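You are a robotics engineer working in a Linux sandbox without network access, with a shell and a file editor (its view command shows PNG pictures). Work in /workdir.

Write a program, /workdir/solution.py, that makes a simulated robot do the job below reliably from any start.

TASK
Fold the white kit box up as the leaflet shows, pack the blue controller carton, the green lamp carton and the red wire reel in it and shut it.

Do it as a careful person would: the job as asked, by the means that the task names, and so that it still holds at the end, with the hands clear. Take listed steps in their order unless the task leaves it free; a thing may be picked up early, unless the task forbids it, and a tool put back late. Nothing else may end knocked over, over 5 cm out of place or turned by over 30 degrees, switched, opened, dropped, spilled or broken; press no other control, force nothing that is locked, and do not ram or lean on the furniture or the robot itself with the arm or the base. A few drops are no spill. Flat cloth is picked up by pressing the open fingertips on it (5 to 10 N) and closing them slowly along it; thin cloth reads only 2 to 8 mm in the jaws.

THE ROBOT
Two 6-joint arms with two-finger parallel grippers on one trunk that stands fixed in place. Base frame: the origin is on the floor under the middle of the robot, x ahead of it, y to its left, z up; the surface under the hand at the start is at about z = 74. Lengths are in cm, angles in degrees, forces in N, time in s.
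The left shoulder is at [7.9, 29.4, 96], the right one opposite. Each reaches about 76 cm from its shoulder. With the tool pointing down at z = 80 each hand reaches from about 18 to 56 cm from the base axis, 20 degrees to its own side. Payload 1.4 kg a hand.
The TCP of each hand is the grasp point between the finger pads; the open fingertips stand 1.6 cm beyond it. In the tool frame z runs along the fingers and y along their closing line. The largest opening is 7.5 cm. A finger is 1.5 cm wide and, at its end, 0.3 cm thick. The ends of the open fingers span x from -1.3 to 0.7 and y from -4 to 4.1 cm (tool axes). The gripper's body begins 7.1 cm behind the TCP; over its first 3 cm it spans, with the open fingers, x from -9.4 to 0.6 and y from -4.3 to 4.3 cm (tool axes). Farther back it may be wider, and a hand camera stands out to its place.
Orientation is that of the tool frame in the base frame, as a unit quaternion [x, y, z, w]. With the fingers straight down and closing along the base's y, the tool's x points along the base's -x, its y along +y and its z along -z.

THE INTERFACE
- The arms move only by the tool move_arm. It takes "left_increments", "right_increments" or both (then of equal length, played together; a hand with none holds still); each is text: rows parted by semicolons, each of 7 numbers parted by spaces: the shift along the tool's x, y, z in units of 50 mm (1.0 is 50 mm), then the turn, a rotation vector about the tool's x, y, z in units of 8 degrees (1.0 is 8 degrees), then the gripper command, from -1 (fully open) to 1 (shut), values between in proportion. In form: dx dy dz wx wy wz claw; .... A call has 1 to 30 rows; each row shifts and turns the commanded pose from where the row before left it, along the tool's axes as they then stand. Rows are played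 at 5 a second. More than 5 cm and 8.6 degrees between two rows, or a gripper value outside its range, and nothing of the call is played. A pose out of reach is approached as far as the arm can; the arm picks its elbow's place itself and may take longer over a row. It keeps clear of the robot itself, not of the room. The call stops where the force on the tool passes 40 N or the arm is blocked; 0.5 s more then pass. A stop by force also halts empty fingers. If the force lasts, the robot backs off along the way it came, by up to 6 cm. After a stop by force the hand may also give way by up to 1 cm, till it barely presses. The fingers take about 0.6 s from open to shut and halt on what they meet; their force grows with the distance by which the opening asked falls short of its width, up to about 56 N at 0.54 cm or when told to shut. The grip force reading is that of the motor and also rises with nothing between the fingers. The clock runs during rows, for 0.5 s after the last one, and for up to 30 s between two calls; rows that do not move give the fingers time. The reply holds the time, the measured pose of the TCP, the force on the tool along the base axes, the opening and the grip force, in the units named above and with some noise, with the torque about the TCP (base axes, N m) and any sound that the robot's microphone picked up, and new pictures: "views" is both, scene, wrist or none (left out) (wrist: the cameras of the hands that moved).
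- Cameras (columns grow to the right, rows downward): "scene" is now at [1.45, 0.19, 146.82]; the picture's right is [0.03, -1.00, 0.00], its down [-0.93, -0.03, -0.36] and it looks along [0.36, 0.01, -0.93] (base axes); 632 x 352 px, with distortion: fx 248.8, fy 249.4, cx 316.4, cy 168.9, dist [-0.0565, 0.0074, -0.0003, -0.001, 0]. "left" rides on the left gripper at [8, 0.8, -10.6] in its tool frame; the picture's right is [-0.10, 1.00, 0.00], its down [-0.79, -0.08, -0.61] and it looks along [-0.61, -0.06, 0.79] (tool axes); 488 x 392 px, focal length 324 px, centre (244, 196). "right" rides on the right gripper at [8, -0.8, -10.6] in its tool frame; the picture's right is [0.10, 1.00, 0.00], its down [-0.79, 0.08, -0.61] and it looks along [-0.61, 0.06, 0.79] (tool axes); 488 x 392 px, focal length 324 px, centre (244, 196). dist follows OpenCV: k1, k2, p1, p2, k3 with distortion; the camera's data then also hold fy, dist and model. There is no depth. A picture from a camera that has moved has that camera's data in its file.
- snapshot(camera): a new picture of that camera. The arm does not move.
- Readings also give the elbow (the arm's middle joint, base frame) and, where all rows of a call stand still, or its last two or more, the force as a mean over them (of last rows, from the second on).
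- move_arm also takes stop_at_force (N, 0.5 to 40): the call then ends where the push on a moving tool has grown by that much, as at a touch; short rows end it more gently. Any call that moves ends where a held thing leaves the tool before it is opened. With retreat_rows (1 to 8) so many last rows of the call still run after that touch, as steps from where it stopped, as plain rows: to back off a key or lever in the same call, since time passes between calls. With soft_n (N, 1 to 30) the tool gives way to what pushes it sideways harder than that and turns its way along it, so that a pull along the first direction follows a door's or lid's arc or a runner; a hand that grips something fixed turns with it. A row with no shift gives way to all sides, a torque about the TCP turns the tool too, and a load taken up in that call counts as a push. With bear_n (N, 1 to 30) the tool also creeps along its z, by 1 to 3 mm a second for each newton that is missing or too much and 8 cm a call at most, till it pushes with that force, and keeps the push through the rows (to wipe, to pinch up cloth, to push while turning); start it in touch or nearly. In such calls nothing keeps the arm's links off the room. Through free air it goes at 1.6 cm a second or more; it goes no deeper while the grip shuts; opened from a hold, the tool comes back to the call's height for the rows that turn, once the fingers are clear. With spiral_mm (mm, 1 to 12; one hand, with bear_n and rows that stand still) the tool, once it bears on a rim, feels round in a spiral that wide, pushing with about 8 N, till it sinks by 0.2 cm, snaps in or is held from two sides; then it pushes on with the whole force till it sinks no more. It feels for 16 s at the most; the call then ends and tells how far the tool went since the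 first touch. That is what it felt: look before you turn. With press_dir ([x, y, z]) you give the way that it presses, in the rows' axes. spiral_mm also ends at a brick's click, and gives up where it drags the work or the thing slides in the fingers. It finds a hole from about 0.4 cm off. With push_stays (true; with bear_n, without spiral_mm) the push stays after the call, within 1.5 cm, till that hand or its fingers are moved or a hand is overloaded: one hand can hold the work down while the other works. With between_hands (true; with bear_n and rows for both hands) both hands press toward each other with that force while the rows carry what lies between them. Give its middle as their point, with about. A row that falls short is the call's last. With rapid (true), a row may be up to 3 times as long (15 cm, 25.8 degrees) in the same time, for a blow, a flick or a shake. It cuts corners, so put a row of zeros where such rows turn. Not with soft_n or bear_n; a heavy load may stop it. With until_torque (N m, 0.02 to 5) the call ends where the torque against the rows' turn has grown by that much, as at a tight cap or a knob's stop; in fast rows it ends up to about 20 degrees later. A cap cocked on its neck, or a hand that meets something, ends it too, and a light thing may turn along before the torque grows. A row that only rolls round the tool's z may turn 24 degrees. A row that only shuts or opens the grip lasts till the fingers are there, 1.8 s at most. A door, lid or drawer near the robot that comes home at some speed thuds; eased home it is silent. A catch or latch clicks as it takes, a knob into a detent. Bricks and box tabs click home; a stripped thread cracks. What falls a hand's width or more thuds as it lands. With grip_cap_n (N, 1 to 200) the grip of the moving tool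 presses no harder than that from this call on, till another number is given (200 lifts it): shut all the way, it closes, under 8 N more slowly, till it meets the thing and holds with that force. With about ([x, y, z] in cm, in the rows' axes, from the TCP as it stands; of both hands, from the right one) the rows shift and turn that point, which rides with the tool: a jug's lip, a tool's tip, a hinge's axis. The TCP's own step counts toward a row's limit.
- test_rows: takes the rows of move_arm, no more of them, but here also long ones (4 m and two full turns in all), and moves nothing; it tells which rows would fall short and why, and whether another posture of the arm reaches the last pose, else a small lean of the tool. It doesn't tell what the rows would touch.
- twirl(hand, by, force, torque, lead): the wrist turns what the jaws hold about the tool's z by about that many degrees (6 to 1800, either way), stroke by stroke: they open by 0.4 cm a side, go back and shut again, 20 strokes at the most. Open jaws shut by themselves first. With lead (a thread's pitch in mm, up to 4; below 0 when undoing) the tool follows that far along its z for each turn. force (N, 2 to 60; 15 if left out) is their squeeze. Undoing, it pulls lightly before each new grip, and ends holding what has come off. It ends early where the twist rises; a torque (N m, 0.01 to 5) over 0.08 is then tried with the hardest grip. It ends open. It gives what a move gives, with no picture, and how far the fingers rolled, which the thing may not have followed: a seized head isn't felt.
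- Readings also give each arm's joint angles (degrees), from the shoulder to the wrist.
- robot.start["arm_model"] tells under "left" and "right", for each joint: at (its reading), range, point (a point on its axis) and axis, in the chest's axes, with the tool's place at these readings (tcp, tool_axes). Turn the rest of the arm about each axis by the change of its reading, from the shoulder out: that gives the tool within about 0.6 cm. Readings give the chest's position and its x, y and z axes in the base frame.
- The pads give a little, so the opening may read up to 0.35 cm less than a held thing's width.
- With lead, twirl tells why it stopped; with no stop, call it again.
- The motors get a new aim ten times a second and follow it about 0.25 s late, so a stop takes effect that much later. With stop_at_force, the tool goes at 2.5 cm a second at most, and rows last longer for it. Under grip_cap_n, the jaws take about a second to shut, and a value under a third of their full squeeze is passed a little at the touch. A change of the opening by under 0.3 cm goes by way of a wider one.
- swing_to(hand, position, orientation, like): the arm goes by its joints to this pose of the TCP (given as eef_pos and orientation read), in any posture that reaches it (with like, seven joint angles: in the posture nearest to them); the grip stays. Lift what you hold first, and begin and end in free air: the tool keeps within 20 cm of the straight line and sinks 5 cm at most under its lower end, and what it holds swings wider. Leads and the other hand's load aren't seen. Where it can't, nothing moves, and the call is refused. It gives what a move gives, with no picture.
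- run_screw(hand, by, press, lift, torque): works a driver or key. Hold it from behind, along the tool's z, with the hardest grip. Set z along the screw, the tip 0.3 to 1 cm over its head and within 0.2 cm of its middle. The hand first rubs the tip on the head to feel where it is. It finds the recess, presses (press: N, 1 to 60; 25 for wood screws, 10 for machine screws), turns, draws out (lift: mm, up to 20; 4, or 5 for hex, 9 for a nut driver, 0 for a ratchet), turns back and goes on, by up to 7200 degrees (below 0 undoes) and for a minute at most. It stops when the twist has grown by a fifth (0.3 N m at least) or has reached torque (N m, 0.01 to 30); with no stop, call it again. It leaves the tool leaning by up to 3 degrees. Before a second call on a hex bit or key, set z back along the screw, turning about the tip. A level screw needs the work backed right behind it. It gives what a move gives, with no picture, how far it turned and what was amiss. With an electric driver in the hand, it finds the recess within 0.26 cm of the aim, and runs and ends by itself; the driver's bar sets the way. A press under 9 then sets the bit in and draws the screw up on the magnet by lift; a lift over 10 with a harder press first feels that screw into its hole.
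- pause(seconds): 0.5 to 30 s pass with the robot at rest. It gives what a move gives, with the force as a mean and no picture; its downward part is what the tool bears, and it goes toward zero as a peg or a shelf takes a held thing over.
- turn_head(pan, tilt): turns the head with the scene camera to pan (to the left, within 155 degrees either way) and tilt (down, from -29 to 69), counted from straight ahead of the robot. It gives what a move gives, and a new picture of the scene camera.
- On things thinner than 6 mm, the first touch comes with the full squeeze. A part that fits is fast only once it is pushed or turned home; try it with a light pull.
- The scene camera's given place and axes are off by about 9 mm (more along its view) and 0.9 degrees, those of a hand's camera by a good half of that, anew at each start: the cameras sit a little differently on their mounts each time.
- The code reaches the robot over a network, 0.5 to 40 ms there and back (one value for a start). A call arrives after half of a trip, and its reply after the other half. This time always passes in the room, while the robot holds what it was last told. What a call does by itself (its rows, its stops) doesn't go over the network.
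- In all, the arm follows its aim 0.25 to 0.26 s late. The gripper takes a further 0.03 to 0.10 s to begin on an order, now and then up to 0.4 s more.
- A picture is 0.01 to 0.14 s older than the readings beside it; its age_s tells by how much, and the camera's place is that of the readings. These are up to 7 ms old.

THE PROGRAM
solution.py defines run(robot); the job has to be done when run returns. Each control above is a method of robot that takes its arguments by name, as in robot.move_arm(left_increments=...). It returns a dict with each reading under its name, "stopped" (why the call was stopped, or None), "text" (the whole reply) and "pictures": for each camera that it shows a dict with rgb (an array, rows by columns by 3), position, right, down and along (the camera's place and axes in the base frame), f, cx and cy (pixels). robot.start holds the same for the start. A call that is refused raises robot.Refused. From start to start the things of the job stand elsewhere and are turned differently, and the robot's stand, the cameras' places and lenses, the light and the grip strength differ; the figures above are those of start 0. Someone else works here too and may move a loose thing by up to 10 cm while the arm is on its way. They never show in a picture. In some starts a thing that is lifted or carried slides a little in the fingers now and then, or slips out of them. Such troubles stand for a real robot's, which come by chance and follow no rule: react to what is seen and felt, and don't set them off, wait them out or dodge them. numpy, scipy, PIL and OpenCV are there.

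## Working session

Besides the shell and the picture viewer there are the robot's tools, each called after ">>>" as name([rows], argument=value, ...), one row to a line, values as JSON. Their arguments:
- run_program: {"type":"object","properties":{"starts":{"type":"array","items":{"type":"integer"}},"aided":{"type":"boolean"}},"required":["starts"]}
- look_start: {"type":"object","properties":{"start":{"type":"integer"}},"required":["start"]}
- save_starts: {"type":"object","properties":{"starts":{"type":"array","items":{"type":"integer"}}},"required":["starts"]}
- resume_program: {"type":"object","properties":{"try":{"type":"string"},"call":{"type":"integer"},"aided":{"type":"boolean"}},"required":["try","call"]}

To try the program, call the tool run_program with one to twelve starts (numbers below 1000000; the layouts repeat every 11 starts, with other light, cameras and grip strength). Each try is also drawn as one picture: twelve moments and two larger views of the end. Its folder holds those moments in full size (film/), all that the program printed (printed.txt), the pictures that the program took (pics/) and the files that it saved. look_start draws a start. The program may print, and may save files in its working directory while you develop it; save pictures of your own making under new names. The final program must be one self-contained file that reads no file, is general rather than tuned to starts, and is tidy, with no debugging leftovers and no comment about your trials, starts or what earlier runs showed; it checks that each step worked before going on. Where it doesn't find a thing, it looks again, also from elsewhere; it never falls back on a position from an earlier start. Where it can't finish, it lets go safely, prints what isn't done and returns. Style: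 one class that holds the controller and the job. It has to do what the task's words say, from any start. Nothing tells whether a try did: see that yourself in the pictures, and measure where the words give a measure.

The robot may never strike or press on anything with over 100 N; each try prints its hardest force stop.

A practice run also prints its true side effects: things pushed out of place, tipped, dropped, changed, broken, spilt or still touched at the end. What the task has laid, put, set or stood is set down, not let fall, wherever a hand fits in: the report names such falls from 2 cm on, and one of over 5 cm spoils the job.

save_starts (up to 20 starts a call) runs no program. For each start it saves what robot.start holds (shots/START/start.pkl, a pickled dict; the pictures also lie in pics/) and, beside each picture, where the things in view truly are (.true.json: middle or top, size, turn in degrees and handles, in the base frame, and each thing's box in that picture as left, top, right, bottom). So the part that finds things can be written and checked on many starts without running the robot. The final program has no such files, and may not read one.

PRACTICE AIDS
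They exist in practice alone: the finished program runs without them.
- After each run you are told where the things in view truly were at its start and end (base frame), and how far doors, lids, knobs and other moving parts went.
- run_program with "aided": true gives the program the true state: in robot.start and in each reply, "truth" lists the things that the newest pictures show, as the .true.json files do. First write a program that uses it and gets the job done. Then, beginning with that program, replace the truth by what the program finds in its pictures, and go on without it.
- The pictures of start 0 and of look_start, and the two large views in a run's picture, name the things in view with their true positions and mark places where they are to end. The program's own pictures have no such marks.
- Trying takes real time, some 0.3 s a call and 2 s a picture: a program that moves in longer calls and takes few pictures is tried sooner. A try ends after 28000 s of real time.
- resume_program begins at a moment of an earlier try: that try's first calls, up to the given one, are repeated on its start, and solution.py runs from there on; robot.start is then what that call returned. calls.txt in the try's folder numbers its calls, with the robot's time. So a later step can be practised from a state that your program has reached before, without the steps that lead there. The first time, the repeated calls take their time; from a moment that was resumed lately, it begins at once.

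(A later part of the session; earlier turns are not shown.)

>>> run_program(starts=[84,85,86,87,88,89,90,91,92,93,94,95], aided=true)

```text
start 84: the program ran to its end; ended at 1632 s after 1029 calls; force stops 0; side effects: none; picture: runs/089_start84/film.png
truly, at the start (base frame, cm): white kit box middle [49.0, -3.1, 74.1], turned -178.0 degrees; blue controller carton middle [34.0, 22.0, 74.9], turned 58.0 degrees; white kit box inside top [49.0, -3.2, 74.3], turned -178.0 degrees; green lamp carton middle [30.5, -11.0, 74.9], turned 61.0 degrees; red wire reel middle [38.3, -33.2, 74.9], turned 127.0 degrees; white kit box right front ear middle [37.6, 5.9, 74.1], turned to -0.0 degrees (shut 90.0, open 0.0); white kit box right side middle [37.8, -3.4, 74.1], turned to -0.0 degrees (shut 90.0, open 0.0); white kit box inner wall middle [48.6, 11.9, 74.1], turned to -0.0 degrees (shut 90.0, open 0.0); white kit box wall top middle [48.7, 9.0, 74.1], turned to -0.0 degrees (shut 90.0, open 0.0); white kit box front wall middle [48.8, 6.1, 74.1], turned to -0.0 degrees (shut 90.0, open 0.0); white kit box right back ear middle [38.1, -12.6, 74.1], turned to 0.0 degrees (shut 90.0, open 0.0); white kit box right lid wing middle [39.4, -21.6, 74.1], turned to 0.0 degrees (shut 90.0, open 0.0); white kit box back wall middle [49.3, -12.3, 74.1], turned to -0.0 degrees (shut 90.0, open 0.0); white kit box lid middle [49.5, -21.0, 74.1], turned to -0.0 degrees (shut 90.0, open 0.0); white kit box left front ear middle [60.0, 6.5, 74.1], turned to -0.0 degrees (shut 90.0, open 0.0); white kit box lid flap middle [49.7, -29.2, 74.1], turned to 0.0 degrees (shut 90.0, open 0.0)
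truly, at the end (base frame, cm): white kit box middle [37.1, 1.3, 74.1], turned -177.0 degrees; blue controller carton middle [41.1, 1.2, 75.2], turned -87.0 degrees; white kit box inside top [37.1, 1.1, 74.3], turned -177.0 degrees; green lamp carton middle [34.1, 3.4, 75.2], turned 2.0 degrees; red wire reel middle [33.9, -1.7, 75.2], turned -117.0 degrees; white kit box wall top middle [36.9, 7.6, 79.3], turned to 83.5 degrees (shut 90.0, open 0.0); white kit box front wall middle [36.8, 8.0, 76.7], turned to 89.5 degrees (shut 90.0, open 0.0); white kit box inner wall middle [36.9, 7.3, 76.8], turned to 95.6 degrees (shut 90.0, open 0.0); white kit box lid flap middle [36.9, 6.8, 76.8], turned to 85.7 degrees (shut 90.0, open 0.0); white kit box right back ear middle [31.6, -5.3, 76.7], turned to 89.5 degrees (shut 90.0, open 0.0); white kit box back wall middle [37.4, -5.5, 76.7], turned to 87.6 degrees (shut 90.0, open 0.0); white kit box left back ear middle [43.2, -4.8, 76.7], turned to 89.4 degrees (shut 90.0, open 0.0); white kit box lid middle [37.2, 0.6, 79.1], turned to 94.1 degrees (shut 90.0, open 0.0); white kit box right side middle [28.5, 0.9, 76.7], turned to 89.8 degrees (shut 90.0, open 0.0); white kit box right lid wing middle [29.1, 0.5, 77.2], turned to 93.1 degrees (shut 90.0, open 0.0); white kit box left side middle [45.8, 1.7, 76.7], turned to 89.6 degrees (shut 90.0, open 0.0)
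truly, parts that move: white kit box right front ear turns from 90 (shut) to 0 (open) degrees: -0 at the start, -42.9 to 159.2 on the way, 89.6 at the end; white kit box right side turns from 90 (shut) to 0 (open) degrees: -0 at the start, -0 to 150.5 on the way, 89.8 at the end; white kit box inner wall turns from 90 (shut) to 0 (open) degrees: -0 at the start, -0 to 107.4 on the way, 95.6 at the end; white kit box wall top turns from 90 (shut) to 0 (open) degrees: -0 at the start, -0.6 to 87 on the way, 83.5 at the end; white kit box front wall turns from 90 (shut) to 0 (open) degrees: -0 at the start, -0.6 to 91.3 on the way, 89.5 at the end; white kit box right back ear turns from 90 (shut) to 0 (open) degrees: 0 at the start, -42.8 to 158.6 on the way, 89.5 at the end; white kit box right lid wing turns from 90 (shut) to 0 (open) degrees: 0 at the start, 0 to 164.2 on the way, 93.1 at the end; white kit box back wall turns from 90 (shut) to 0 (open) degrees: -0 at the start, -1.2 to 90.5 on the way, 87.6 at the end

start 85: the program ran to its end; ended at 1564 s after 979 calls; force stops 1, the hardest at 40 N; side effects: none; picture: runs/089_start85/film.png
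truly, at the start (base frame, cm): white kit box middle [45.1, 12.5, 74.1], turned -46.0 degrees; blue controller carton middle [22.5, 1.0, 74.9], turned -106.0 degrees; white kit box inside top [45.2, 12.6, 74.3], turned -46.0 degrees; green lamp carton middle [50.6, -18.0, 74.9], turned 44.0 degrees; red wire reel middle [32.2, -11.6, 74.9], turned -117.0 degrees; white kit box left front ear middle [30.7, 14.2, 74.1], turned to -0.0 degrees (shut 90.0, open 0.0); white kit box front wall middle [38.4, 6.1, 74.1], turned to -0.0 degrees (shut 90.0, open 0.0); white kit box wall top middle [36.3, 4.1, 74.1], turned to -0.0 degrees (shut 90.0, open 0.0); white kit box inner wall middle [34.3, 2.2, 74.1], turned to -0.0 degrees (shut 90.0, open 0.0); white kit box left side middle [37.3, 20.6, 74.1], turned to -0.0 degrees (shut 90.0, open 0.0); white kit box right front ear middle [46.1, -2.0, 74.1], turned to -0.0 degrees (shut 90.0, open 0.0); white kit box left back ear middle [44.0, 27.0, 74.1], turned to 0.0 degrees (shut 90.0, open 0.0); white kit box back wall middle [51.8, 18.9, 74.1], turned to -0.0 degrees (shut 90.0, open 0.0); white kit box right side middle [52.8, 4.4, 74.1], turned to -0.0 degrees (shut 90.0, open 0.0); white kit box right back ear middle [59.5, 10.8, 74.1], turned to 0.0 degrees (shut 90.0, open 0.0); white kit box left lid wing middle [51.3, 32.4, 74.1], turned to 0.0 degrees (shut 90.0, open 0.0)
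truly, at the end (base frame, cm): white kit box middle [36.1, 2.9, 74.1], turned -180.0 degrees; blue controller carton middle [39.8, 2.4, 75.2], turned -90.0 degrees; white kit box inside top [36.1, 2.7, 74.3], turned -180.0 degrees; green lamp carton middle [32.7, 5.3, 75.2], turned 1.0 degrees; red wire reel middle [32.4, -0.1, 75.2], turned -49.0 degrees; white kit box wall top middle [36.1, 9.2, 79.3], turned to 85.0 degrees (shut 90.0, open 0.0); white kit box front wall middle [36.1, 9.6, 76.7], turned to 89.5 degrees (shut 90.0, open 0.0); white kit box inner wall middle [36.1, 8.9, 76.8], turned to 94.2 degrees (shut 90.0, open 0.0); white kit box lid flap middle [36.1, 8.4, 76.5], turned to 84.4 degrees (shut 90.0, open 0.0); white kit box back wall middle [36.1, -3.9, 76.7], turned to 87.7 degrees (shut 90.0, open 0.0); white kit box right back ear middle [30.3, -3.5, 76.7], turned to 89.5 degrees (shut 90.0, open 0.0); white kit box lid middle [36.1, 2.2, 78.9], turned to 95.3 degrees (shut 90.0, open 0.0); white kit box right side middle [27.5, 2.9, 76.7], turned to 89.8 degrees (shut 90.0, open 0.0); white kit box left back ear middle [41.9, -3.4, 76.7], turned to 89.5 degrees (shut 90.0, open 0.0); white kit box right lid wing middle [28.0, 2.4, 77.0], turned to 93.8 degrees (shut 90.0, open 0.0); white kit box left side middle [44.8, 2.9, 76.7], turned to 90.1 degrees (shut 90.0, open 0.0)
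truly, parts that move: white kit box left front ear turns from 90 (shut) to 0 (open) degrees: -0 at the start, -65.4 to 155.9 on the way, 89.6 at the end; white kit box front wall turns from 90 (shut) to 0 (open) degrees: -0 at the start, -0.8 to 90.6 on the way, 89.5 at the end; white kit box wall top turns from 90 (shut) to 0 (open) degrees: -0 at the start, -0.5 to 97.3 on the way, 85 at the end; white kit box inner wall turns from 90 (shut) to 0 (open) degrees: -0 at the start, -0 to 109 on the way, 94.2 at the end; white kit box left side turns from 90 (shut) to 0 (open) degrees: -0 at the start, -0 to 157 on the way, 90.1 at the end; white kit box right front ear turns from 90 (shut) to 0 (open) degrees: -0 at the start, -47.1 to 159.7 on the way, 89.6 at the end; white kit box left back ear turns from 90 (shut) to 0 (open) degrees: 0 at the start, -65.4 to 156.9 on the way, 89.5 at the end; white kit box back wall turns from 90 (shut) to 0 (open) degrees: -0 at the start, -0.6 to 90.5 on the way, 87.7 at the end

start 86: the program ran to its end; ended at 1593 s after 1003 calls; force stops 2, the hardest at 40 N; side effects: none; picture: runs/089_start86/film.png
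truly, at the start (base frame, cm): white kit box middle [52.8, -9.4, 74.1], turned -26.0 degrees; blue controller carton middle [35.3, 11.2, 74.9], turned 138.0 degrees; white kit box inside top [52.9, -9.2, 74.3], turned -26.0 degrees; green lamp carton middle [34.2, 0.1, 74.9], turned 168.0 degrees; red wire reel middle [30.2, -31.0, 74.9], turned 76.0 degrees; white kit box left front ear middle [38.6, -12.7, 74.1], turned to -0.0 degrees (shut 90.0, open 0.0); white kit box left side middle [42.7, -4.4, 74.1], turned to -0.0 degrees (shut 90.0, open 0.0); white kit box inner wall middle [46.1, -22.8, 74.1], turned to -0.0 degrees (shut 90.0, open 0.0); white kit box wall top middle [47.4, -20.2, 74.1], turned to -0.0 degrees (shut 90.0, open 0.0); white kit box front wall middle [48.7, -17.6, 74.1], turned to -0.0 degrees (shut 90.0, open 0.0); white kit box left back ear middle [46.8, 3.8, 74.1], turned to 0.0 degrees (shut 90.0, open 0.0); white kit box left lid wing middle [51.8, 11.5, 74.1], turned to 0.0 degrees (shut 90.0, open 0.0); white kit box right front ear middle [58.7, -22.6, 74.1], turned to -0.0 degrees (shut 90.0, open 0.0); white kit box back wall middle [56.9, -1.1, 74.1], turned to -0.0 degrees (shut 90.0, open 0.0); white kit box right side middle [62.8, -14.3, 74.1], turned to -0.0 degrees (shut 90.0, open 0.0); white kit box lid middle [60.8, 6.7, 74.1], turned to -0.0 degrees (shut 90.0, open 0.0)
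truly, at the end (base frame, cm): white kit box middle [36.1, 2.4, 74.1], turned -180.0 degrees; blue controller carton middle [39.9, 1.9, 75.2], turned 91.0 degrees; white kit box inside top [36.1, 2.2, 74.3], turned -180.0 degrees; green lamp carton middle [32.7, 4.6, 75.2], turned -179.0 degrees; red wire reel middle [32.6, -0.6, 75.2], turned -173.0 degrees; white kit box wall top middle [36.0, 8.7, 79.3], turned to 84.2 degrees (shut 90.0, open 0.0); white kit box front wall middle [36.0, 9.1, 76.7], turned to 89.5 degrees (shut 90.0, open 0.0); white kit box inner wall middle [36.1, 8.3, 76.8], turned to 94.9 degrees (shut 90.0, open 0.0); white kit box lid flap middle [36.1, 7.9, 76.6], turned to 84.8 degrees (shut 90.0, open 0.0); white kit box back wall middle [36.2, -4.4, 76.7], turned to 87.7 degrees (shut 90.0, open 0.0); white kit box right back ear middle [30.3, -4.0, 76.7], turned to 89.5 degrees (shut 90.0, open 0.0); white kit box left back ear middle [41.9, -3.9, 76.7], turned to 89.5 degrees (shut 90.0, open 0.0); white kit box lid middle [36.1, 1.7, 79.0], turned to 94.9 degrees (shut 90.0, open 0.0); white kit box right side middle [27.4, 2.3, 76.7], turned to 89.7 degrees (shut 90.0, open 0.0); white kit box left side middle [44.7, 2.4, 76.7], turned to 90.7 degrees (shut 90.0, open 0.0); white kit box left lid wing middle [44.2, 1.9, 77.1], turned to 92.2 degrees (shut 90.0, open 0.0)
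truly, parts that move: white kit box left front ear turns from 90 (shut) to 0 (open) degrees: -0 at the start, -68.3 to 156.5 on the way, 89.6 at the end; white kit box left side turns from 90 (shut) to 0 (open) degrees: -0 at the start, -0 to 157.9 on the way, 90.7 at the end; white kit box inner wall turns from 90 (shut) to 0 (open) degrees: -0 at the start, -0.1 to 110.3 on the way, 94.9 at the end; white kit box wall top turns from 90 (shut) to 0 (open) degrees: -0 at the start, -0.3 to 97.6 on the way, 84.2 at the end; white kit box front wall turns from 90 (shut) to 0 (open) degrees: -0 at the start, -1.1 to 90.6 on the way, 89.5 at the end; white kit box left back ear turns from 90 (shut) to 0 (open) degrees: 0 at the start, -68.3 to 156.6 on the way, 89.5 at the end; white kit box left lid wing turns from 90 (shut) to 0 (open) degrees: 0 at the start, 0 to 161.5 on the way, 92.2 at the end; white kit box right front ear turns from 90 (shut) to 0 (open) degrees: -0 at the start, -32.8 to 159.7 on the way, 89.6 at the end

start 87: the program ran to its end; ended at 1582 s after 1003 calls; force stops 0; side effects: none; picture: runs/089_start87/film.png
truly, at the start (base frame, cm): white kit box middle [41.7, -10.6, 74.1], turned -49.0 degrees; blue controller carton middle [23.9, 26.0, 74.9], turned -136.0 degrees; white kit box inside top [41.8, -10.5, 74.3], turned -49.0 degrees; green lamp carton middle [31.6, -44.0, 74.9], turned -171.0 degrees; red wire reel middle [43.5, -38.0, 74.9], turned -107.0 degrees; white kit box left side middle [34.4, -2.1, 74.1], turned to -0.0 degrees (shut 90.0, open 0.0); white kit box left front ear middle [27.4, -8.1, 74.1], turned to -0.0 degrees (shut 90.0, open 0.0); white kit box right front ear middle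 [41.9, -25.2, 74.1], turned to -0.0 degrees (shut 90.0, open 0.0); white kit box left back ear middle [41.4, 3.8, 74.1], turned to 0.0 degrees (shut 90.0, open 0.0); white kit box inner wall middle [30.3, -20.4, 74.1], turned to -0.0 degrees (shut 90.0, open 0.0); white kit box wall top middle [32.5, -18.5, 74.1], turned to -0.0 degrees (shut 90.0, open 0.0); white kit box front wall middle [34.6, -16.6, 74.1], turned to -0.0 degrees (shut 90.0, open 0.0); white kit box back wall middle [48.7, -4.6, 74.1], turned to -0.0 degrees (shut 90.0, open 0.0); white kit box left lid wing middle [49.0, 8.9, 74.1], turned to 0.0 degrees (shut 90.0, open 0.0); white kit box right side middle [49.0, -19.2, 74.1], turned to -0.0 degrees (shut 90.0, open 0.0); white kit box lid middle [55.3, 1.0, 74.1], turned to -0.0 degrees (shut 90.0, open 0.0)
truly, at the end (base frame, cm): white kit box middle [36.2, 1.0, 74.1], turned 178.0 degrees; blue controller carton middle [39.9, 0.3, 75.2], turned 88.0 degrees; white kit box inside top [36.2, 0.8, 74.3], turned 178.0 degrees; green lamp carton middle [33.1, 3.3, 75.2], turned 177.0 degrees; red wire reel middle [32.7, -1.3, 75.2], turned -8.0 degrees; white kit box wall top middle [36.4, 7.3, 79.3], turned to 87.2 degrees (shut 90.0, open 0.0); white kit box front wall middle [36.5, 7.7, 76.7], turned to 89.4 degrees (shut 90.0, open 0.0); white kit box inner wall middle [36.4, 7.0, 76.8], turned to 92.0 degrees (shut 90.0, open 0.0); white kit box lid flap middle [36.4, 6.5, 76.6], turned to 85.0 degrees (shut 90.0, open 0.0); white kit box back wall middle [35.9, -5.8, 76.7], turned to 87.7 degrees (shut 90.0, open 0.0); white kit box right back ear middle [30.1, -5.1, 76.7], turned to 89.5 degrees (shut 90.0, open 0.0); white kit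 box left back ear middle [41.7, -5.6, 76.7], turned to 89.5 degrees (shut 90.0, open 0.0); white kit box lid middle [36.2, 0.3, 79.0], turned to 94.7 degrees (shut 90.0, open 0.0); white kit box right side middle [27.5, 1.4, 76.7], turned to 89.7 degrees (shut 90.0, open 0.0); white kit box left side middle [44.8, 0.6, 76.7], turned to 90.0 degrees (shut 90.0, open 0.0); white kit box left lid wing middle [44.3, 0.2, 77.1], turned to 91.9 degrees (shut 90.0, open 0.0)
truly, parts that move: white kit box left side turns from 90 (shut) to 0 (open) degrees: -0 at the start, -0 to 156.2 on the way, 90 at the end; white kit box left front ear turns from 90 (shut) to 0 (open) degrees: -0 at the start, -62.7 to 158.7 on the way, 89.6 at the end; white kit box right front ear turns from 90 (shut) to 0 (open) degrees: -0 at the start, -41.4 to 159.2 on the way, 89.6 at the end; white kit box left back ear turns from 90 (shut) to 0 (open) degrees: 0 at the start, -62.7 to 154.9 on the way, 89.5 at the end; white kit box inner wall turns from 90 (shut) to 0 (open) degrees: -0 at the start, -0 to 108.6 on the way, 92 at the end; white kit box wall top turns from 90 (shut) to 0 (open) degrees: -0 at the start, -1 to 97.6 on the way, 87.2 at the end; white kit box front wall turns from 90 (shut) to 0 (open) degrees: -0 at the start, -0.8 to 90.6 on the way, 89.4 at the end; white kit box back wall turns from 90 (shut) to 0 (open) degrees: -0 at the start, -2.1 to 90.5 on the way, 87.7 at the end

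start 88: the program ran to its end; ended at 1463 s after 894 calls; force stops 0; side effects: none; picture: runs/089_start88/film.png
truly, at the start (base frame, cm): white kit box middle [41.4, 5.3, 74.1], turned -72.0 degrees; blue controller carton middle [48.2, 29.4, 74.9], turned 101.0 degrees; white kit box inside top [41.6, 5.4, 74.3], turned -72.0 degrees; green lamp carton middle [53.8, -11.6, 74.9], turned 55.0 degrees; red wire reel middle [38.1, -16.1, 74.9], turned -119.0 degrees; white kit box left front ear middle [29.2, 13.2, 74.1], turned to -0.0 degrees (shut 90.0, open 0.0); white kit box left side middle [38.0, 16.0, 74.1], turned to -0.0 degrees (shut 90.0, open 0.0); white kit box front wall middle [32.6, 2.5, 74.1], turned to -0.0 degrees (shut 90.0, open 0.0); white kit box wall top middle [29.9, 1.7, 74.1], turned to -0.0 degrees (shut 90.0, open 0.0); white kit box inner wall middle [27.1, 0.8, 74.1], turned to -0.0 degrees (shut 90.0, open 0.0); white kit box left back ear middle [46.8, 18.8, 74.1], turned to 0.0 degrees (shut 90.0, open 0.0); white kit box back wall middle [50.2, 8.1, 74.1], turned to -0.0 degrees (shut 90.0, open 0.0); white kit box right front ear middle [36.0, -8.1, 74.1], turned to -0.0 degrees (shut 90.0, open 0.0); white kit box right side middle [44.8, -5.4, 74.1], turned to -0.0 degrees (shut 90.0, open 0.0); white kit box left lid wing middle [55.7, 20.4, 74.1], turned to 0.0 degrees (shut 90.0, open 0.0); white kit box right back ear middle [53.5, -2.6, 74.1], turned to 0.0 degrees (shut 90.0, open 0.0)
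truly, at the end (base frame, cm): white kit box middle [36.9, 2.2, 74.1], turned 180.0 degrees; blue controller carton middle [40.6, 1.5, 75.2], turned 91.0 degrees; white kit box inside top [36.9, 2.0, 74.3], turned 180.0 degrees; green lamp carton middle [33.8, 4.5, 75.2], turned -1.0 degrees; red wire reel middle [33.3, -0.6, 75.2], turned -36.0 degrees; white kit box wall top middle [36.9, 8.5, 79.3], turned to 82.9 degrees (shut 90.0, open 0.0); white kit box front wall middle [36.9, 8.9, 76.7], turned to 89.5 degrees (shut 90.0, open 0.0); white kit box inner wall middle [36.9, 8.2, 76.8], turned to 96.2 degrees (shut 90.0, open 0.0); white kit box lid flap middle [36.9, 7.7, 76.6], turned to 84.8 degrees (shut 90.0, open 0.0); white kit box back wall middle [36.8, -4.6, 76.7], turned to 87.7 degrees (shut 90.0, open 0.0); white kit box right back ear middle [31.0, -4.1, 76.7], turned to 89.5 degrees (shut 90.0, open 0.0); white kit box left back ear middle [42.6, -4.2, 76.7], turned to 89.5 degrees (shut 90.0, open 0.0); white kit box lid middle [36.8, 1.5, 79.0], turned to 94.9 degrees (shut 90.0, open 0.0); white kit box right side middle [28.2, 2.2, 76.7], turned to 89.7 degrees (shut 90.0, open 0.0); white kit box right lid wing middle [28.6, 1.7, 77.1], turned to 89.9 degrees (shut 90.0, open 0.0); white kit box left side middle [45.5, 2.1, 76.7], turned to 89.7 degrees (shut 90.0, open 0.0)
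truly, parts that move: white kit box left front ear turns from 90 (shut) to 0 (open) degrees: -0 at the start, -43.4 to 156.6 on the way, 89.6 at the end; white kit box left side turns from 90 (shut) to 0 (open) degrees: -0 at the start, -0 to 150.7 on the way, 89.7 at the end; white kit box front wall turns from 90 (shut) to 0 (open) degrees: -0 at the start, -2.5 to 90.9 on the way, 89.5 at the end; white kit box wall top turns from 90 (shut) to 0 (open) degrees: -0 at the start, -0.5 to 92.4 on the way, 82.9 at the end; white kit box inner wall turns from 90 (shut) to 0 (open) degrees: -0 at the start, -0 to 109.1 on the way, 96.2 at the end; white kit box left back ear turns from 90 (shut) to 0 (open) degrees: 0 at the start, -43.3 to 155.9 on the way, 89.5 at the end; white kit box back wall turns from 90 (shut) to 0 (open) degrees: -0 at the start, -2.8 to 90.5 on the way, 87.7 at the end; white kit box right front ear turns from 90 (shut) to 0 (open) degrees: -0 at the start, -30.9 to 159.4 on the way, 89.6 at the end

start 89: the program ran to its end; ended at 1580 s after 1033 calls; force stops 3, the hardest at 40 N; side effects: none; picture: runs/089_start89/film.png
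truly, at the start (base frame, cm): white kit box middle [33.1, 9.7, 74.1], turned -116.0 degrees; blue controller carton middle [40.9, 30.2, 74.9], turned -129.0 degrees; white kit box inside top [33.2, 9.6, 74.3], turned -116.0 degrees; green lamp carton middle [27.9, -28.6, 74.9], turned 153.0 degrees; red wire reel middle [37.9, -25.3, 74.9], turned -120.0 degrees; white kit box right back ear middle [36.4, -4.4, 74.1], turned to 0.0 degrees (shut 90.0, open 0.0); white kit box right side middle [28.2, -0.4, 74.1], turned to -0.0 degrees (shut 90.0, open 0.0); white kit box right lid wing middle [45.0, -7.4, 74.1], turned to 0.0 degrees (shut 90.0, open 0.0); white kit box front wall middle [24.8, 13.8, 74.1], turned to -0.0 degrees (shut 90.0, open 0.0); white kit box wall top middle [22.2, 15.0, 74.1], turned to -0.0 degrees (shut 90.0, open 0.0); white kit box left side middle [38.0, 19.8, 74.1], turned to -0.0 degrees (shut 90.0, open 0.0); white kit box left front ear middle [29.7, 23.8, 74.1], turned to -0.0 degrees (shut 90.0, open 0.0); white kit box back wall middle [41.4, 5.7, 74.1], turned to -0.0 degrees (shut 90.0, open 0.0); white kit box inner wall middle [19.6, 16.3, 74.1], turned to -0.0 degrees (shut 90.0, open 0.0); white kit box right front ear middle [19.9, 3.7, 74.1], turned to -0.0 degrees (shut 90.0, open 0.0); white kit box lid middle [49.2, 1.9, 74.1], turned to -0.0 degrees (shut 90.0, open 0.0)
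truly, at the end (base frame, cm): white kit box middle [36.9, 0.9, 74.1], turned -179.0 degrees; blue controller carton middle [40.4, 0.9, 75.2], turned 91.0 degrees; white kit box inside top [36.9, 0.7, 74.3], turned -179.0 degrees; green lamp carton middle [34.0, 3.3, 75.2], turned -179.0 degrees; red wire reel middle [33.5, -1.9, 75.2], turned -26.0 degrees; white kit box wall top middle [36.8, 7.3, 79.3], turned to 81.5 degrees (shut 90.0, open 0.0); white kit box front wall middle [36.8, 7.6, 76.7], turned to 89.5 degrees (shut 90.0, open 0.0); white kit box inner wall middle [36.8, 6.9, 76.8], turned to 97.6 degrees (shut 90.0, open 0.0); white kit box lid flap middle [36.8, 6.4, 76.6], turned to 85.0 degrees (shut 90.0, open 0.0); white kit box right back ear middle [31.2, -5.5, 76.7], turned to 89.5 degrees (shut 90.0, open 0.0); white kit box back wall middle [37.0, -5.8, 76.7], turned to 87.7 degrees (shut 90.0, open 0.0); white kit box lid middle [36.9, 0.2, 79.0], turned to 94.8 degrees (shut 90.0, open 0.0); white kit box left back ear middle [42.8, -5.4, 76.7], turned to 89.5 degrees (shut 90.0, open 0.0); white kit box right side middle [28.2, 0.8, 76.7], turned to 89.8 degrees (shut 90.0, open 0.0); white kit box right lid wing middle [28.7, 0.3, 77.1], turned to 91.2 degrees (shut 90.0, open 0.0); white kit box left side middle [45.5, 1.0, 76.7], turned to 90.1 degrees (shut 90.0, open 0.0)
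truly, parts that move: white kit box right back ear turns from 90 (shut) to 0 (open) degrees: 0 at the start, -41.7 to 159.9 on the way, 89.5 at the end; white kit box right side turns from 90 (shut) to 0 (open) degrees: -0 at the start, -0 to 150.3 on the way, 89.8 at the end; white kit box right lid wing turns from 90 (shut) to 0 (open) degrees: 0 at the start, 0 to 160.9 on the way, 91.2 at the end; white kit box front wall turns from 90 (shut) to 0 (open) degrees: -0 at the start, -2.2 to 91.3 on the way, 89.5 at the end; white kit box wall top turns from 90 (shut) to 0 (open) degrees: -0 at the start, -0.4 to 84.8 on the way, 81.5 at the end; white kit box left side turns from 90 (shut) to 0 (open) degrees: -0 at the start, -0 to 148.6 on the way, 90.1 at the end; white kit box left front ear turns from 90 (shut) to 0 (open) degrees: -0 at the start, -34.9 to 155.4 on the way, 89.6 at the end; white kit box back wall turns from 90 (shut) to 0 (open) degrees: -0 at the start, -2.1 to 90.5 on the way, 87.7 at the end

start 90: the program ran to its end; ended at 1447 s after 901 calls; force stops 0; side effects: none; picture: runs/089_start90/film.png
truly, at the start (base frame, cm): white kit box middle [37.2, 7.1, 74.1], turned -94.0 degrees; blue controller carton middle [22.4, 28.5, 74.9], turned -149.0 degrees; white kit box inside top [37.4, 7.1, 74.3], turned -94.0 degrees; green lamp carton middle [21.4, -28.6, 74.9], turned -104.0 degrees; red wire reel middle [54.5, -27.0, 74.9], turned -81.0 degrees; white kit box right side middle [36.5, -4.1, 74.1], turned to -0.0 degrees (shut 90.0, open 0.0); white kit box wall top middle [25.1, 7.8, 74.1], turned to -0.0 degrees (shut 90.0, open 0.0); white kit box right front ear middle [27.3, -3.5, 74.1],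 turned to -0.0 degrees (shut 90.0, open 0.0); white kit box inner wall middle [22.3, 8.0, 74.1], turned to -0.0 degrees (shut 90.0, open 0.0); white kit box front wall middle [28.0, 7.7, 74.1], turned to -0.0 degrees (shut 90.0, open 0.0); white kit box right back ear middle [45.7, -4.7, 74.1], turned to 0.0 degrees (shut 90.0, open 0.0); white kit box left front ear middle [28.7, 18.8, 74.1], turned to -0.0 degrees (shut 90.0, open 0.0); white kit box left side middle [37.9, 18.3, 74.1], turned to -0.0 degrees (shut 90.0, open 0.0); white kit box right lid wing middle [54.8, -4.1, 74.1], turned to 0.0 degrees (shut 90.0, open 0.0); white kit box back wall middle [46.4, 6.5, 74.1], turned to -0.0 degrees (shut 90.0, open 0.0); white kit box left back ear middle [47.1, 17.7, 74.1], turned to 0.0 degrees (shut 90.0, open 0.0)
truly, at the end (base frame, cm): white kit box middle [35.6, 2.0, 74.1], turned -179.0 degrees; blue controller carton middle [39.4, 1.4, 75.2], turned 91.0 degrees; white kit box inside top [35.6, 1.9, 74.3], turned -179.0 degrees; green lamp carton middle [32.3, 4.2, 75.2], turned -179.0 degrees; red wire reel middle [32.3, -0.9, 75.2], turned -67.0 degrees; white kit box wall top middle [35.5, 8.4, 79.3], turned to 83.9 degrees (shut 90.0, open 0.0); white kit box front wall middle [35.5, 8.7, 76.7], turned to 89.5 degrees (shut 90.0, open 0.0); white kit box inner wall middle [35.6, 8.0, 76.8], turned to 95.3 degrees (shut 90.0, open 0.0); white kit box lid flap middle [35.6, 7.5, 76.7], turned to 85.3 degrees (shut 90.0, open 0.0); white kit box back wall middle [35.7, -4.7, 76.7], turned to 87.7 degrees (shut 90.0, open 0.0); white kit box right back ear middle [29.9, -4.4, 76.7], turned to 89.5 degrees (shut 90.0, open 0.0); white kit box left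 back ear middle [41.5, -4.2, 76.7], turned to 89.5 degrees (shut 90.0, open 0.0); white kit box lid middle [35.7, 1.3, 79.0], turned to 94.5 degrees (shut 90.0, open 0.0); white kit box right side middle [27.0, 1.9, 76.7], turned to 89.7 degrees (shut 90.0, open 0.0); white kit box right lid wing middle [27.6, 1.4, 77.1], turned to 93.1 degrees (shut 90.0, open 0.0); white kit box left side middle [44.3, 2.2, 76.7], turned to 89.7 degrees (shut 90.0, open 0.0)
truly, parts that move: white kit box right side turns from 90 (shut) to 0 (open) degrees: -0 at the start, -0 to 152.8 on the way, 89.7 at the end; white kit box wall top turns from 90 (shut) to 0 (open) degrees: -0 at the start, -0.7 to 87.9 on the way, 83.9 at the end; white kit box right front ear turns from 90 (shut) to 0 (open) degrees: -0 at the start, -51 to 159 on the way, 89.6 at the end; white kit box inner wall turns from 90 (shut) to 0 (open) degrees: -0 at the start, -0 to 107.5 on the way, 95.3 at the end; white kit box front wall turns from 90 (shut) to 0 (open) degrees: -0 at the start, -1.3 to 91 on the way, 89.5 at the end; white kit box right back ear turns from 90 (shut) to 0 (open) degrees: 0 at the start, -51 to 158.7 on the way, 89.5 at the end; white kit box left front ear turns from 90 (shut) to 0 (open) degrees: -0 at the start, -49.6 to 156 on the way, 89.6 at the end; white kit box left side turns from 90 (shut) to 0 (open) degrees: -0 at the start, -0 to 152.4 on the way, 89.7 at the end

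start 91: the program ran to its end; ended at 1621 s after 1034 calls; force stops 0; side effects: none; picture: runs/089_start91/film.png
truly, at the start (base frame, cm): white kit box middle [40.3, 4.3, 74.1], turned -65.0 degrees; blue controller carton middle [36.7, 26.3, 74.9], turned -105.0 degrees; white kit box inside top [40.5, 4.4, 74.3], turned -65.0 degrees; green lamp carton middle [39.8, -20.7, 74.9], turned -94.0 degrees; red wire reel middle [55.1, -15.4, 74.9], turned -40.0 degrees; white kit box left front ear middle [27.2, 10.6, 74.1], turned to -0.0 degrees (shut 90.0, open 0.0); white kit box left side middle [35.6, 14.5, 74.1], turned to -0.0 degrees (shut 90.0, open 0.0); white kit box front wall middle [32.0, 0.5, 74.1], turned to -0.0 degrees (shut 90.0, open 0.0); white kit box wall top middle [29.3, -0.8, 74.1], turned to -0.0 degrees (shut 90.0, open 0.0); white kit box inner wall middle [26.8, -1.9, 74.1], turned to -0.0 degrees (shut 90.0, open 0.0); white kit box left back ear middle [44.0, 18.3, 74.1], turned to 0.0 degrees (shut 90.0, open 0.0); white kit box back wall middle [48.7, 8.2, 74.1], turned to -0.0 degrees (shut 90.0, open 0.0); white kit box right front ear middle [36.6, -9.7, 74.1], turned to -0.0 degrees (shut 90.0, open 0.0); white kit box right side middle [45.0, -5.9, 74.1], turned to -0.0 degrees (shut 90.0, open 0.0); white kit box left lid wing middle [52.7, 21.1, 74.1], turned to 0.0 degrees (shut 90.0, open 0.0); white kit box lid middle [56.6, 11.8, 74.1], turned to -0.0 degrees (shut 90.0, open 0.0)
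truly, at the end (base frame, cm): white kit box middle [36.8, 1.4, 74.1], turned -179.0 degrees; blue controller carton middle [40.4, 0.7, 75.2], turned 91.0 degrees; white kit box inside top [36.8, 1.3, 74.3], turned -179.0 degrees; green lamp carton middle [33.8, 3.5, 75.2], turned -179.0 degrees; red wire reel middle [33.4, -1.6, 75.2], turned 154.0 degrees; white kit box wall top middle [36.7, 7.8, 79.3], turned to 84.9 degrees (shut 90.0, open 0.0); white kit box front wall middle [36.7, 8.1, 76.7], turned to 89.5 degrees (shut 90.0, open 0.0); white kit box inner wall middle [36.7, 7.4, 76.8], turned to 94.3 degrees (shut 90.0, open 0.0); white kit box lid flap middle [36.7, 6.9, 76.6], turned to 84.7 degrees (shut 90.0, open 0.0); white kit box back wall middle [36.8, -5.3, 76.7], turned to 87.7 degrees (shut 90.0, open 0.0); white kit box right back ear middle [31.0, -5.0, 76.7], turned to 89.7 degrees (shut 90.0, open 0.0); white kit box left back ear middle [42.6, -4.9, 76.7], turned to 89.5 degrees (shut 90.0, open 0.0); white kit box lid middle [36.8, 0.7, 79.0], turned to 95.0 degrees (shut 90.0, open 0.0); white kit box right side middle [28.1, 1.3, 76.7], turned to 89.7 degrees (shut 90.0, open 0.0); white kit box right lid wing middle [28.7, 0.9, 77.0], turned to 93.5 degrees (shut 90.0, open 0.0); white kit box left side middle [45.4, 1.5, 76.7], turned to 89.9 degrees (shut 90.0, open 0.0)
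truly, parts that move: white kit box left front ear turns from 90 (shut) to 0 (open) degrees: -0 at the start, -55.4 to 155.2 on the way, 89.6 at the end; white kit box left side turns from 90 (shut) to 0 (open) degrees: -0 at the start, -0 to 154 on the way, 89.9 at the end; white kit box front wall turns from 90 (shut) to 0 (open) degrees: -0 at the start, -1.9 to 90.7 on the way, 89.5 at the end; white kit box wall top turns from 90 (shut) to 0 (open) degrees: -0 at the start, -0.2 to 93.7 on the way, 84.9 at the end; white kit box inner wall turns from 90 (shut) to 0 (open) degrees: -0 at the start, -0 to 109.2 on the way, 94.3 at the end; white kit box left back ear turns from 90 (shut) to 0 (open) degrees: 0 at the start, -55.4 to 156.2 on the way, 89.5 at the end; white kit box back wall turns from 90 (shut) to 0 (open) degrees: -0 at the start, -3.4 to 90.5 on the way, 87.7 at the end; white kit box right front ear turns from 90 (shut) to 0 (open) degrees: -0 at the start, -30.8 to 159.3 on the way, 89.6 at the end

start 92: the program ran to its end; ended at 1510 s after 959 calls; force stops 0; side effects: none; picture: runs/089_start92/film.png
truly, at the start (base frame, cm): white kit box middle [42.6, 12.9, 74.1], turned -117.0 degrees; blue controller carton middle [47.0, 43.5, 74.9], turned 15.0 degrees; white kit box inside top [42.7, 12.8, 74.3], turned -117.0 degrees; green lamp carton middle [42.5, -18.2, 74.9], turned -95.0 degrees; red wire reel middle [56.6, -14.8, 74.9], turned 71.0 degrees; white kit box right front ear middle [29.2, 7.1, 74.1], turned to -0.0 degrees (shut 90.0, open 0.0); white kit box right side middle [37.5, 2.9, 74.1], turned to -0.0 degrees (shut 90.0, open 0.0); white kit box wall top middle [31.8, 18.4, 74.1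], turned to -0.0 degrees (shut 90.0, open 0.0); white kit box inner wall middle [29.2, 19.7, 74.1], turned to -0.0 degrees (shut 90.0, open 0.0); white kit box front wall middle [34.3, 17.1, 74.1], turned to -0.0 degrees (shut 90.0, open 0.0); white kit box left front ear middle [39.4, 27.1, 74.1], turned to -0.0 degrees (shut 90.0, open 0.0); white kit box right back ear middle [45.7, -1.2, 74.1], turned to 0.0 degrees (shut 90.0, open 0.0); white kit box left side middle [47.6, 22.9, 74.1], turned to -0.0 degrees (shut 90.0, open 0.0); white kit box back wall middle [50.8, 8.7, 74.1], turned to -0.0 degrees (shut 90.0, open 0.0); white kit box left back ear middle [55.8, 18.7, 74.1], turned to 0.0 degrees (shut 90.0, open 0.0); white kit box right lid wing middle [54.2, -4.3, 74.1], turned to 0.0 degrees (shut 90.0, open 0.0)
truly, at the end (base frame, cm): white kit box middle [35.9, 1.3, 74.1], turned 178.0 degrees; blue controller carton middle [40.0, 0.5, 75.2], turned -91.0 degrees; white kit box inside top [35.9, 1.1, 74.3], turned 178.0 degrees; green lamp carton middle [33.3, 3.6, 75.2], turned 178.0 degrees; red wire reel middle [32.4, -1.3, 75.2], turned -100.0 degrees; white kit box wall top middle [36.1, 7.6, 79.3], turned to 84.5 degrees (shut 90.0, open 0.0); white kit box front wall middle [36.1, 7.9, 76.7], turned to 89.5 degrees (shut 90.0, open 0.0); white kit box inner wall middle [36.1, 7.2, 76.8], turned to 94.7 degrees (shut 90.0, open 0.0); white kit box lid flap middle [36.1, 6.8, 76.5], turned to 84.4 degrees (shut 90.0, open 0.0); white kit box back wall middle [35.7, -5.5, 76.7], turned to 87.7 degrees (shut 90.0, open 0.0); white kit box right back ear middle [30.0, -4.9, 76.7], turned to 89.5 degrees (shut 90.0, open 0.0); white kit box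 left back ear middle [41.5, -5.2, 76.7], turned to 89.5 degrees (shut 90.0, open 0.0); white kit box lid middle [35.9, 0.6, 78.9], turned to 95.3 degrees (shut 90.0, open 0.0); white kit box right side middle [27.3, 1.5, 76.7], turned to 90.4 degrees (shut 90.0, open 0.0); white kit box left side middle [44.6, 1.0, 76.7], turned to 89.8 degrees (shut 90.0, open 0.0); white kit box left lid wing middle [44.0, 0.5, 77.0], turned to 92.1 degrees (shut 90.0, open 0.0)
truly, parts that move: white kit box right front ear turns from 90 (shut) to 0 (open) degrees: -0 at the start, -60 to 159.4 on the way, 89.6 at the end; white kit box right side turns from 90 (shut) to 0 (open) degrees: -0 at the start, -0 to 155.4 on the way, 90.4 at the end; white kit box wall top turns from 90 (shut) to 0 (open) degrees: -0 at the start, -1.3 to 95.8 on the way, 84.5 at the end; white kit box inner wall turns from 90 (shut) to 0 (open) degrees: -0 at the start, -0.1 to 111.4 on the way, 94.7 at the end; white kit box front wall turns from 90 (shut) to 0 (open) degrees: -0 at the start, -0.2 to 90.8 on the way, 89.5 at the end; white kit box left front ear turns from 90 (shut) to 0 (open) degrees: -0 at the start, -48 to 154.8 on the way, 89.6 at the end; white kit box right back ear turns from 90 (shut) to 0 (open) degrees: 0 at the start, -60 to 158.4 on the way, 89.5 at the end; white kit box left side turns from 90 (shut) to 0 (open) degrees: -0 at the start, -0 to 151.9 on the way, 89.8 at the end

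start 93: the program ran to its end; ended at 1403 s after 866 calls; force stops 0; side effects: none; picture: runs/089_start93/film.png
truly, at the start (base frame, cm): white kit box middle [43.0, 6.1, 74.1], turned -113.0 degrees; blue controller carton middle [37.4, 38.9, 74.9], turned 71.0 degrees; white kit box inside top [43.1, 6.0, 74.3], turned -113.0 degrees; green lamp carton middle [31.7, -10.3, 74.9], turned 168.0 degrees; red wire reel middle [46.1, -22.7, 74.9], turned -59.0 degrees; white kit box left front ear middle [38.8, 20.0, 74.1], turned to -0.0 degrees (shut 90.0, open 0.0); white kit box right side middle [38.6, -4.3, 74.1], turned to -0.0 degrees (shut 90.0, open 0.0); white kit box right front ear middle [30.1, -0.7, 74.1], turned to -0.0 degrees (shut 90.0, open 0.0); white kit box inner wall middle [29.2, 11.9, 74.1], turned to -0.0 degrees (shut 90.0, open 0.0); white kit box wall top middle [31.8, 10.8, 74.1], turned to -0.0 degrees (shut 90.0, open 0.0); white kit box front wall middle [34.5, 9.6, 74.1], turned to -0.0 degrees (shut 90.0, open 0.0); white kit box right back ear middle [47.1, -7.8, 74.1], turned to 0.0 degrees (shut 90.0, open 0.0); white kit box left side middle [47.3, 16.4, 74.1], turned to -0.0 degrees (shut 90.0, open 0.0); white kit box back wall middle [51.5, 2.5, 74.1], turned to -0.0 degrees (shut 90.0, open 0.0); white kit box right lid wing middle [55.9, -10.3, 74.1], turned to 0.0 degrees (shut 90.0, open 0.0); white kit box left back ear middle [55.8, 12.9, 74.1], turned to 0.0 degrees (shut 90.0, open 0.0)
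truly, at the end (base frame, cm): white kit box middle [36.2, 3.2, 74.1], turned 180.0 degrees; blue controller carton middle [39.9, 2.7, 75.2], turned -90.0 degrees; white kit box inside top [36.2, 3.0, 74.3], turned 180.0 degrees; green lamp carton middle [32.8, 5.4, 75.2], turned 180.0 degrees; red wire reel middle [32.6, 0.3, 75.2], turned 37.0 degrees; white kit box wall top middle [36.2, 9.5, 79.3], turned to 82.9 degrees (shut 90.0, open 0.0); white kit box front wall middle [36.2, 9.9, 76.7], turned to 89.5 degrees (shut 90.0, open 0.0); white kit box inner wall middle [36.2, 9.1, 76.8], turned to 96.2 degrees (shut 90.0, open 0.0); white kit box lid flap middle [36.2, 8.7, 76.6], turned to 85.1 degrees (shut 90.0, open 0.0); white kit box back wall middle [36.1, -3.6, 76.7], turned to 87.7 degrees (shut 90.0, open 0.0); white kit box right back ear middle [30.3, -3.1, 76.7], turned to 89.5 degrees (shut 90.0, open 0.0); white kit box lid middle [36.2, 2.5, 79.0], turned to 94.7 degrees (shut 90.0, open 0.0); white kit box right side middle [27.5, 3.2, 76.7], turned to 89.8 degrees (shut 90.0, open 0.0); white kit box right lid wing middle [28.0, 2.7, 77.1], turned to 92.6 degrees (shut 90.0, open 0.0); white kit box left back ear middle [41.9, -3.2, 76.7], turned to 89.5 degrees (shut 90.0, open 0.0); white kit box left side middle [44.8, 3.1, 76.7], turned to 89.7 degrees (shut 90.0, open 0.0)
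truly, parts that move: white kit box left front ear turns from 90 (shut) to 0 (open) degrees: -0 at the start, -27.9 to 155.7 on the way, 89.6 at the end; white kit box right side turns from 90 (shut) to 0 (open) degrees: -0 at the start, -0 to 149.9 on the way, 89.8 at the end; white kit box right front ear turns from 90 (shut) to 0 (open) degrees: -0 at the start, -40.1 to 159.3 on the way, 89.6 at the end; white kit box inner wall turns from 90 (shut) to 0 (open) degrees: -0 at the start, -0 to 109.6 on the way, 96.2 at the end; white kit box wall top turns from 90 (shut) to 0 (open) degrees: -0 at the start, -0.8 to 85.2 on the way, 82.9 at the end; white kit box front wall turns from 90 (shut) to 0 (open) degrees: -0 at the start, -1.2 to 91.5 on the way, 89.5 at the end; white kit box right back ear turns from 90 (shut) to 0 (open) degrees: 0 at the start, -40 to 159.6 on the way, 89.5 at the end; white kit box left side turns from 90 (shut) to 0 (open) degrees: -0 at the start, -0 to 147 on the way, 89.7 at the end

start 94: the program ran to its end; ended at 1518 s after 939 calls; force stops 0; side effects: none; picture: runs/089_start94/film.png
truly, at the start (base frame, cm): white kit box middle [40.4, -2.8, 74.1], turned -69.0 degrees; blue controller carton middle [35.5, 17.3, 74.9], turned 165.0 degrees; white kit box inside top [40.6, -2.7, 74.3], turned -69.0 degrees; green lamp carton middle [49.6, -23.9, 74.9], turned -169.0 degrees; red wire reel middle [25.4, -31.4, 74.9], turned -29.0 degrees; white kit box left front ear middle [27.7, 4.3, 74.1], turned to -0.0 degrees (shut 90.0, open 0.0); white kit box right front ear middle [35.8, -16.6, 74.1], turned to -0.0 degrees (shut 90.0, open 0.0); white kit box left side middle [36.4, 7.7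, 74.1], turned to -0.0 degrees (shut 90.0, open 0.0); white kit box front wall middle [31.8, -6.1, 74.1], turned to -0.0 degrees (shut 90.0, open 0.0); white kit box wall top middle [29.1, -7.1, 74.1], turned to -0.0 degrees (shut 90.0, open 0.0); white kit box inner wall middle [26.4, -8.2, 74.1], turned to -0.0 degrees (shut 90.0, open 0.0); white kit box right side middle [44.4, -13.3, 74.1], turned to -0.0 degrees (shut 90.0, open 0.0); white kit box left back ear middle [44.9, 11.0, 74.1], turned to 0.0 degrees (shut 90.0, open 0.0); white kit box back wall middle [49.0, 0.5, 74.1], turned to -0.0 degrees (shut 90.0, open 0.0); white kit box right back ear middle [53.0, -9.9, 74.1], turned to 0.0 degrees (shut 90.0, open 0.0); white kit box left lid wing middle [53.8, 13.2, 74.1], turned to 0.0 degrees (shut 90.0, open 0.0)
truly, at the end (base frame, cm): white kit box middle [36.3, 2.5, 74.1], turned -178.0 degrees; blue controller carton middle [40.3, 1.9, 75.2], turned 92.0 degrees; white kit box inside top [36.3, 2.3, 74.3], turned -178.0 degrees; green lamp carton middle [33.0, 4.7, 75.2], turned -177.0 degrees; red wire reel middle [32.7, -0.9, 75.2], turned 83.0 degrees; white kit box wall top middle [36.1, 8.8, 79.3], turned to 87.0 degrees (shut 90.0, open 0.0); white kit box front wall middle [36.1, 9.1, 76.7], turned to 89.4 degrees (shut 90.0, open 0.0); white kit box inner wall middle [36.1, 8.4, 76.8], turned to 92.2 degrees (shut 90.0, open 0.0); white kit box lid flap middle [36.1, 8.0, 76.8], turned to 85.9 degrees (shut 90.0, open 0.0); white kit box back wall middle [36.5, -4.3, 76.7], turned to 87.6 degrees (shut 90.0, open 0.0); white kit box right back ear middle [30.7, -4.1, 76.7], turned to 89.5 degrees (shut 90.0, open 0.0); white kit box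 lid middle [36.3, 1.8, 79.1], turned to 93.8 degrees (shut 90.0, open 0.0); white kit box left back ear middle [42.3, -3.7, 76.7], turned to 89.4 degrees (shut 90.0, open 0.0); white kit box right side middle [27.7, 2.2, 76.7], turned to 89.7 degrees (shut 90.0, open 0.0); white kit box right lid wing middle [28.2, 1.7, 77.2], turned to 92.7 degrees (shut 90.0, open 0.0); white kit box left lid wing middle [44.4, 2.3, 77.2], turned to 92.9 degrees (shut 90.0, open 0.0)
truly, parts that move: white kit box left front ear turns from 90 (shut) to 0 (open) degrees: -0 at the start, -48.9 to 154.6 on the way, 89.6 at the end; white kit box right front ear turns from 90 (shut) to 0 (open) degrees: -0 at the start, -51.4 to 159 on the way, 89.6 at the end; white kit box left side turns from 90 (shut) to 0 (open) degrees: -0 at the start, -0 to 152.2 on the way, 89.7 at the end; white kit box front wall turns from 90 (shut) to 0 (open) degrees: -0 at the start, -1.4 to 90.6 on the way, 89.4 at the end; white kit box wall top turns from 90 (shut) to 0 (open) degrees: -0 at the start, -0.9 to 96.9 on the way, 87 at the end; white kit box inner wall turns from 90 (shut) to 0 (open) degrees: -0 at the start, -0 to 108.6 on the way, 92.2 at the end; white kit box right side turns from 90 (shut) to 0 (open) degrees: -0 at the start, -0 to 152.8 on the way, 89.7 at the end; white kit box left back ear turns from 90 (shut) to 0 (open) degrees: 0 at the start, -48.9 to 152.2 on the way, 89.4 at the end

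start 95: the program ran to its end; ended at 1665 s after 1096 calls; force stops 0; side effects: pack wire was dropped, not set down; red wire reel was let fall 7 cm into its place; picture: runs/089_start95/film.png
truly, at the start (base frame, cm): white kit box middle [49.0, -3.1, 74.1], turned -178.0 degrees; blue controller carton middle [34.0, 22.0, 74.9], turned 58.0 degrees; white kit box inside top [49.0, -3.2, 74.3], turned -178.0 degrees; green lamp carton middle [30.5, -11.0, 74.9], turned 61.0 degrees; red wire reel middle [38.3, -33.2, 74.9], turned 127.0 degrees; white kit box right lid wing middle [39.4, -21.6, 74.1], turned to 0.0 degrees (shut 90.0, open 0.0); white kit box right back ear middle [38.1, -12.6, 74.1], turned to 0.0 degrees (shut 90.0, open 0.0); white kit box right front ear middle [37.6, 5.9, 74.1], turned to -0.0 degrees (shut 90.0, open 0.0); white kit box right side middle [37.8, -3.4, 74.1], turned to -0.0 degrees (shut 90.0, open 0.0); white kit box lid middle [49.5, -21.0, 74.1], turned to -0.0 degrees (shut 90.0, open 0.0); white kit box back wall middle [49.3, -12.3, 74.1], turned to -0.0 degrees (shut 90.0, open 0.0); white kit box lid flap middle [49.7, -29.2, 74.1], turned to 0.0 degrees (shut 90.0, open 0.0); white kit box front wall middle [48.8, 6.1, 74.1], turned to -0.0 degrees (shut 90.0, open 0.0); white kit box wall top middle [48.7, 9.0, 74.1], turned to -0.0 degrees (shut 90.0, open 0.0); white kit box inner wall middle [48.6, 11.9, 74.1], turned to -0.0 degrees (shut 90.0, open 0.0); white kit box left lid wing middle [59.6, -21.0, 74.1], turned to 0.0 degrees (shut 90.0, open 0.0)
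truly, at the end (base frame, cm): white kit box middle [36.2, 1.6, 74.1], turned 178.0 degrees; blue controller carton middle [40.1, 1.1, 75.2], turned -92.0 degrees; white kit box inside top [36.2, 1.4, 74.3], turned 178.0 degrees; green lamp carton middle [33.2, 3.8, 75.2], turned -2.0 degrees; red wire reel middle [40.3, -17.7, 75.2], turned 132.0 degrees; white kit box lid flap middle [35.4, -23.5, 76.0], turned to 60.6 degrees (shut 90.0, open 0.0); white kit box right lid wing middle [27.5, -16.3, 76.0], turned to 93.1 degrees (shut 90.0, open 0.0); white kit box lid middle [35.6, -16.3, 74.1], turned to -0.0 degrees (shut 90.0, open 0.0); white kit box left lid wing middle [43.7, -16.9, 76.0], turned to 93.2 degrees (shut 90.0, open 0.0); white kit box wall top middle [36.5, 7.9, 79.3], turned to 82.7 degrees (shut 90.0, open 0.0); white kit box front wall middle [36.5, 8.3, 76.7], turned to 89.5 degrees (shut 90.0, open 0.0); white kit box inner wall middle [36.4, 7.5, 76.8], turned to 96.4 degrees (shut 90.0, open 0.0); white kit box back wall middle [35.9, -7.6, 74.1], turned to 0.0 degrees (shut 90.0, open 0.0); white kit box right back ear middle [30.2, -4.7, 76.8], turned to 87.1 degrees (shut 90.0, open 0.0); white kit box left back ear middle [41.8, -5.2, 76.7], turned to 85.2 degrees (shut 90.0, open 0.0); white kit box right side middle [27.5, 1.9, 76.7], turned to 88.8 degrees (shut 90.0, open 0.0)
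truly, parts that move: white kit box right lid wing turns from 90 (shut) to 0 (open) degrees: 0 at the start, 0 to 163.2 on the way, 93.1 at the end; white kit box right back ear turns from 90 (shut) to 0 (open) degrees: 0 at the start, -30.3 to 158.7 on the way, 87.1 at the end; white kit box right front ear turns from 90 (shut) to 0 (open) degrees: -0 at the start, -30.4 to 159.2 on the way, 89.6 at the end; white kit box right side turns from 90 (shut) to 0 (open) degrees: -0 at the start, -0 to 147.5 on the way, 88.8 at the end; white kit box lid turns from 90 (shut) to 0 (open) degrees: -0 at the start, -0.9 to 1.9 on the way, -0 at the end; white kit box back wall turns from 90 (shut) to 0 (open) degrees: -0 at the start, -2 to 0.5 on the way, 0 at the end; white kit box lid flap turns from 90 (shut) to 0 (open) degrees: 0 at the start, 0 to 112.2 on the way, 60.6 at the end; white kit box front wall turns from 90 (shut) to 0 (open) degrees: -0 at the start, -2.2 to 91.3 on the way, 89.5 at the end
FAILED not found: red wire reel
```

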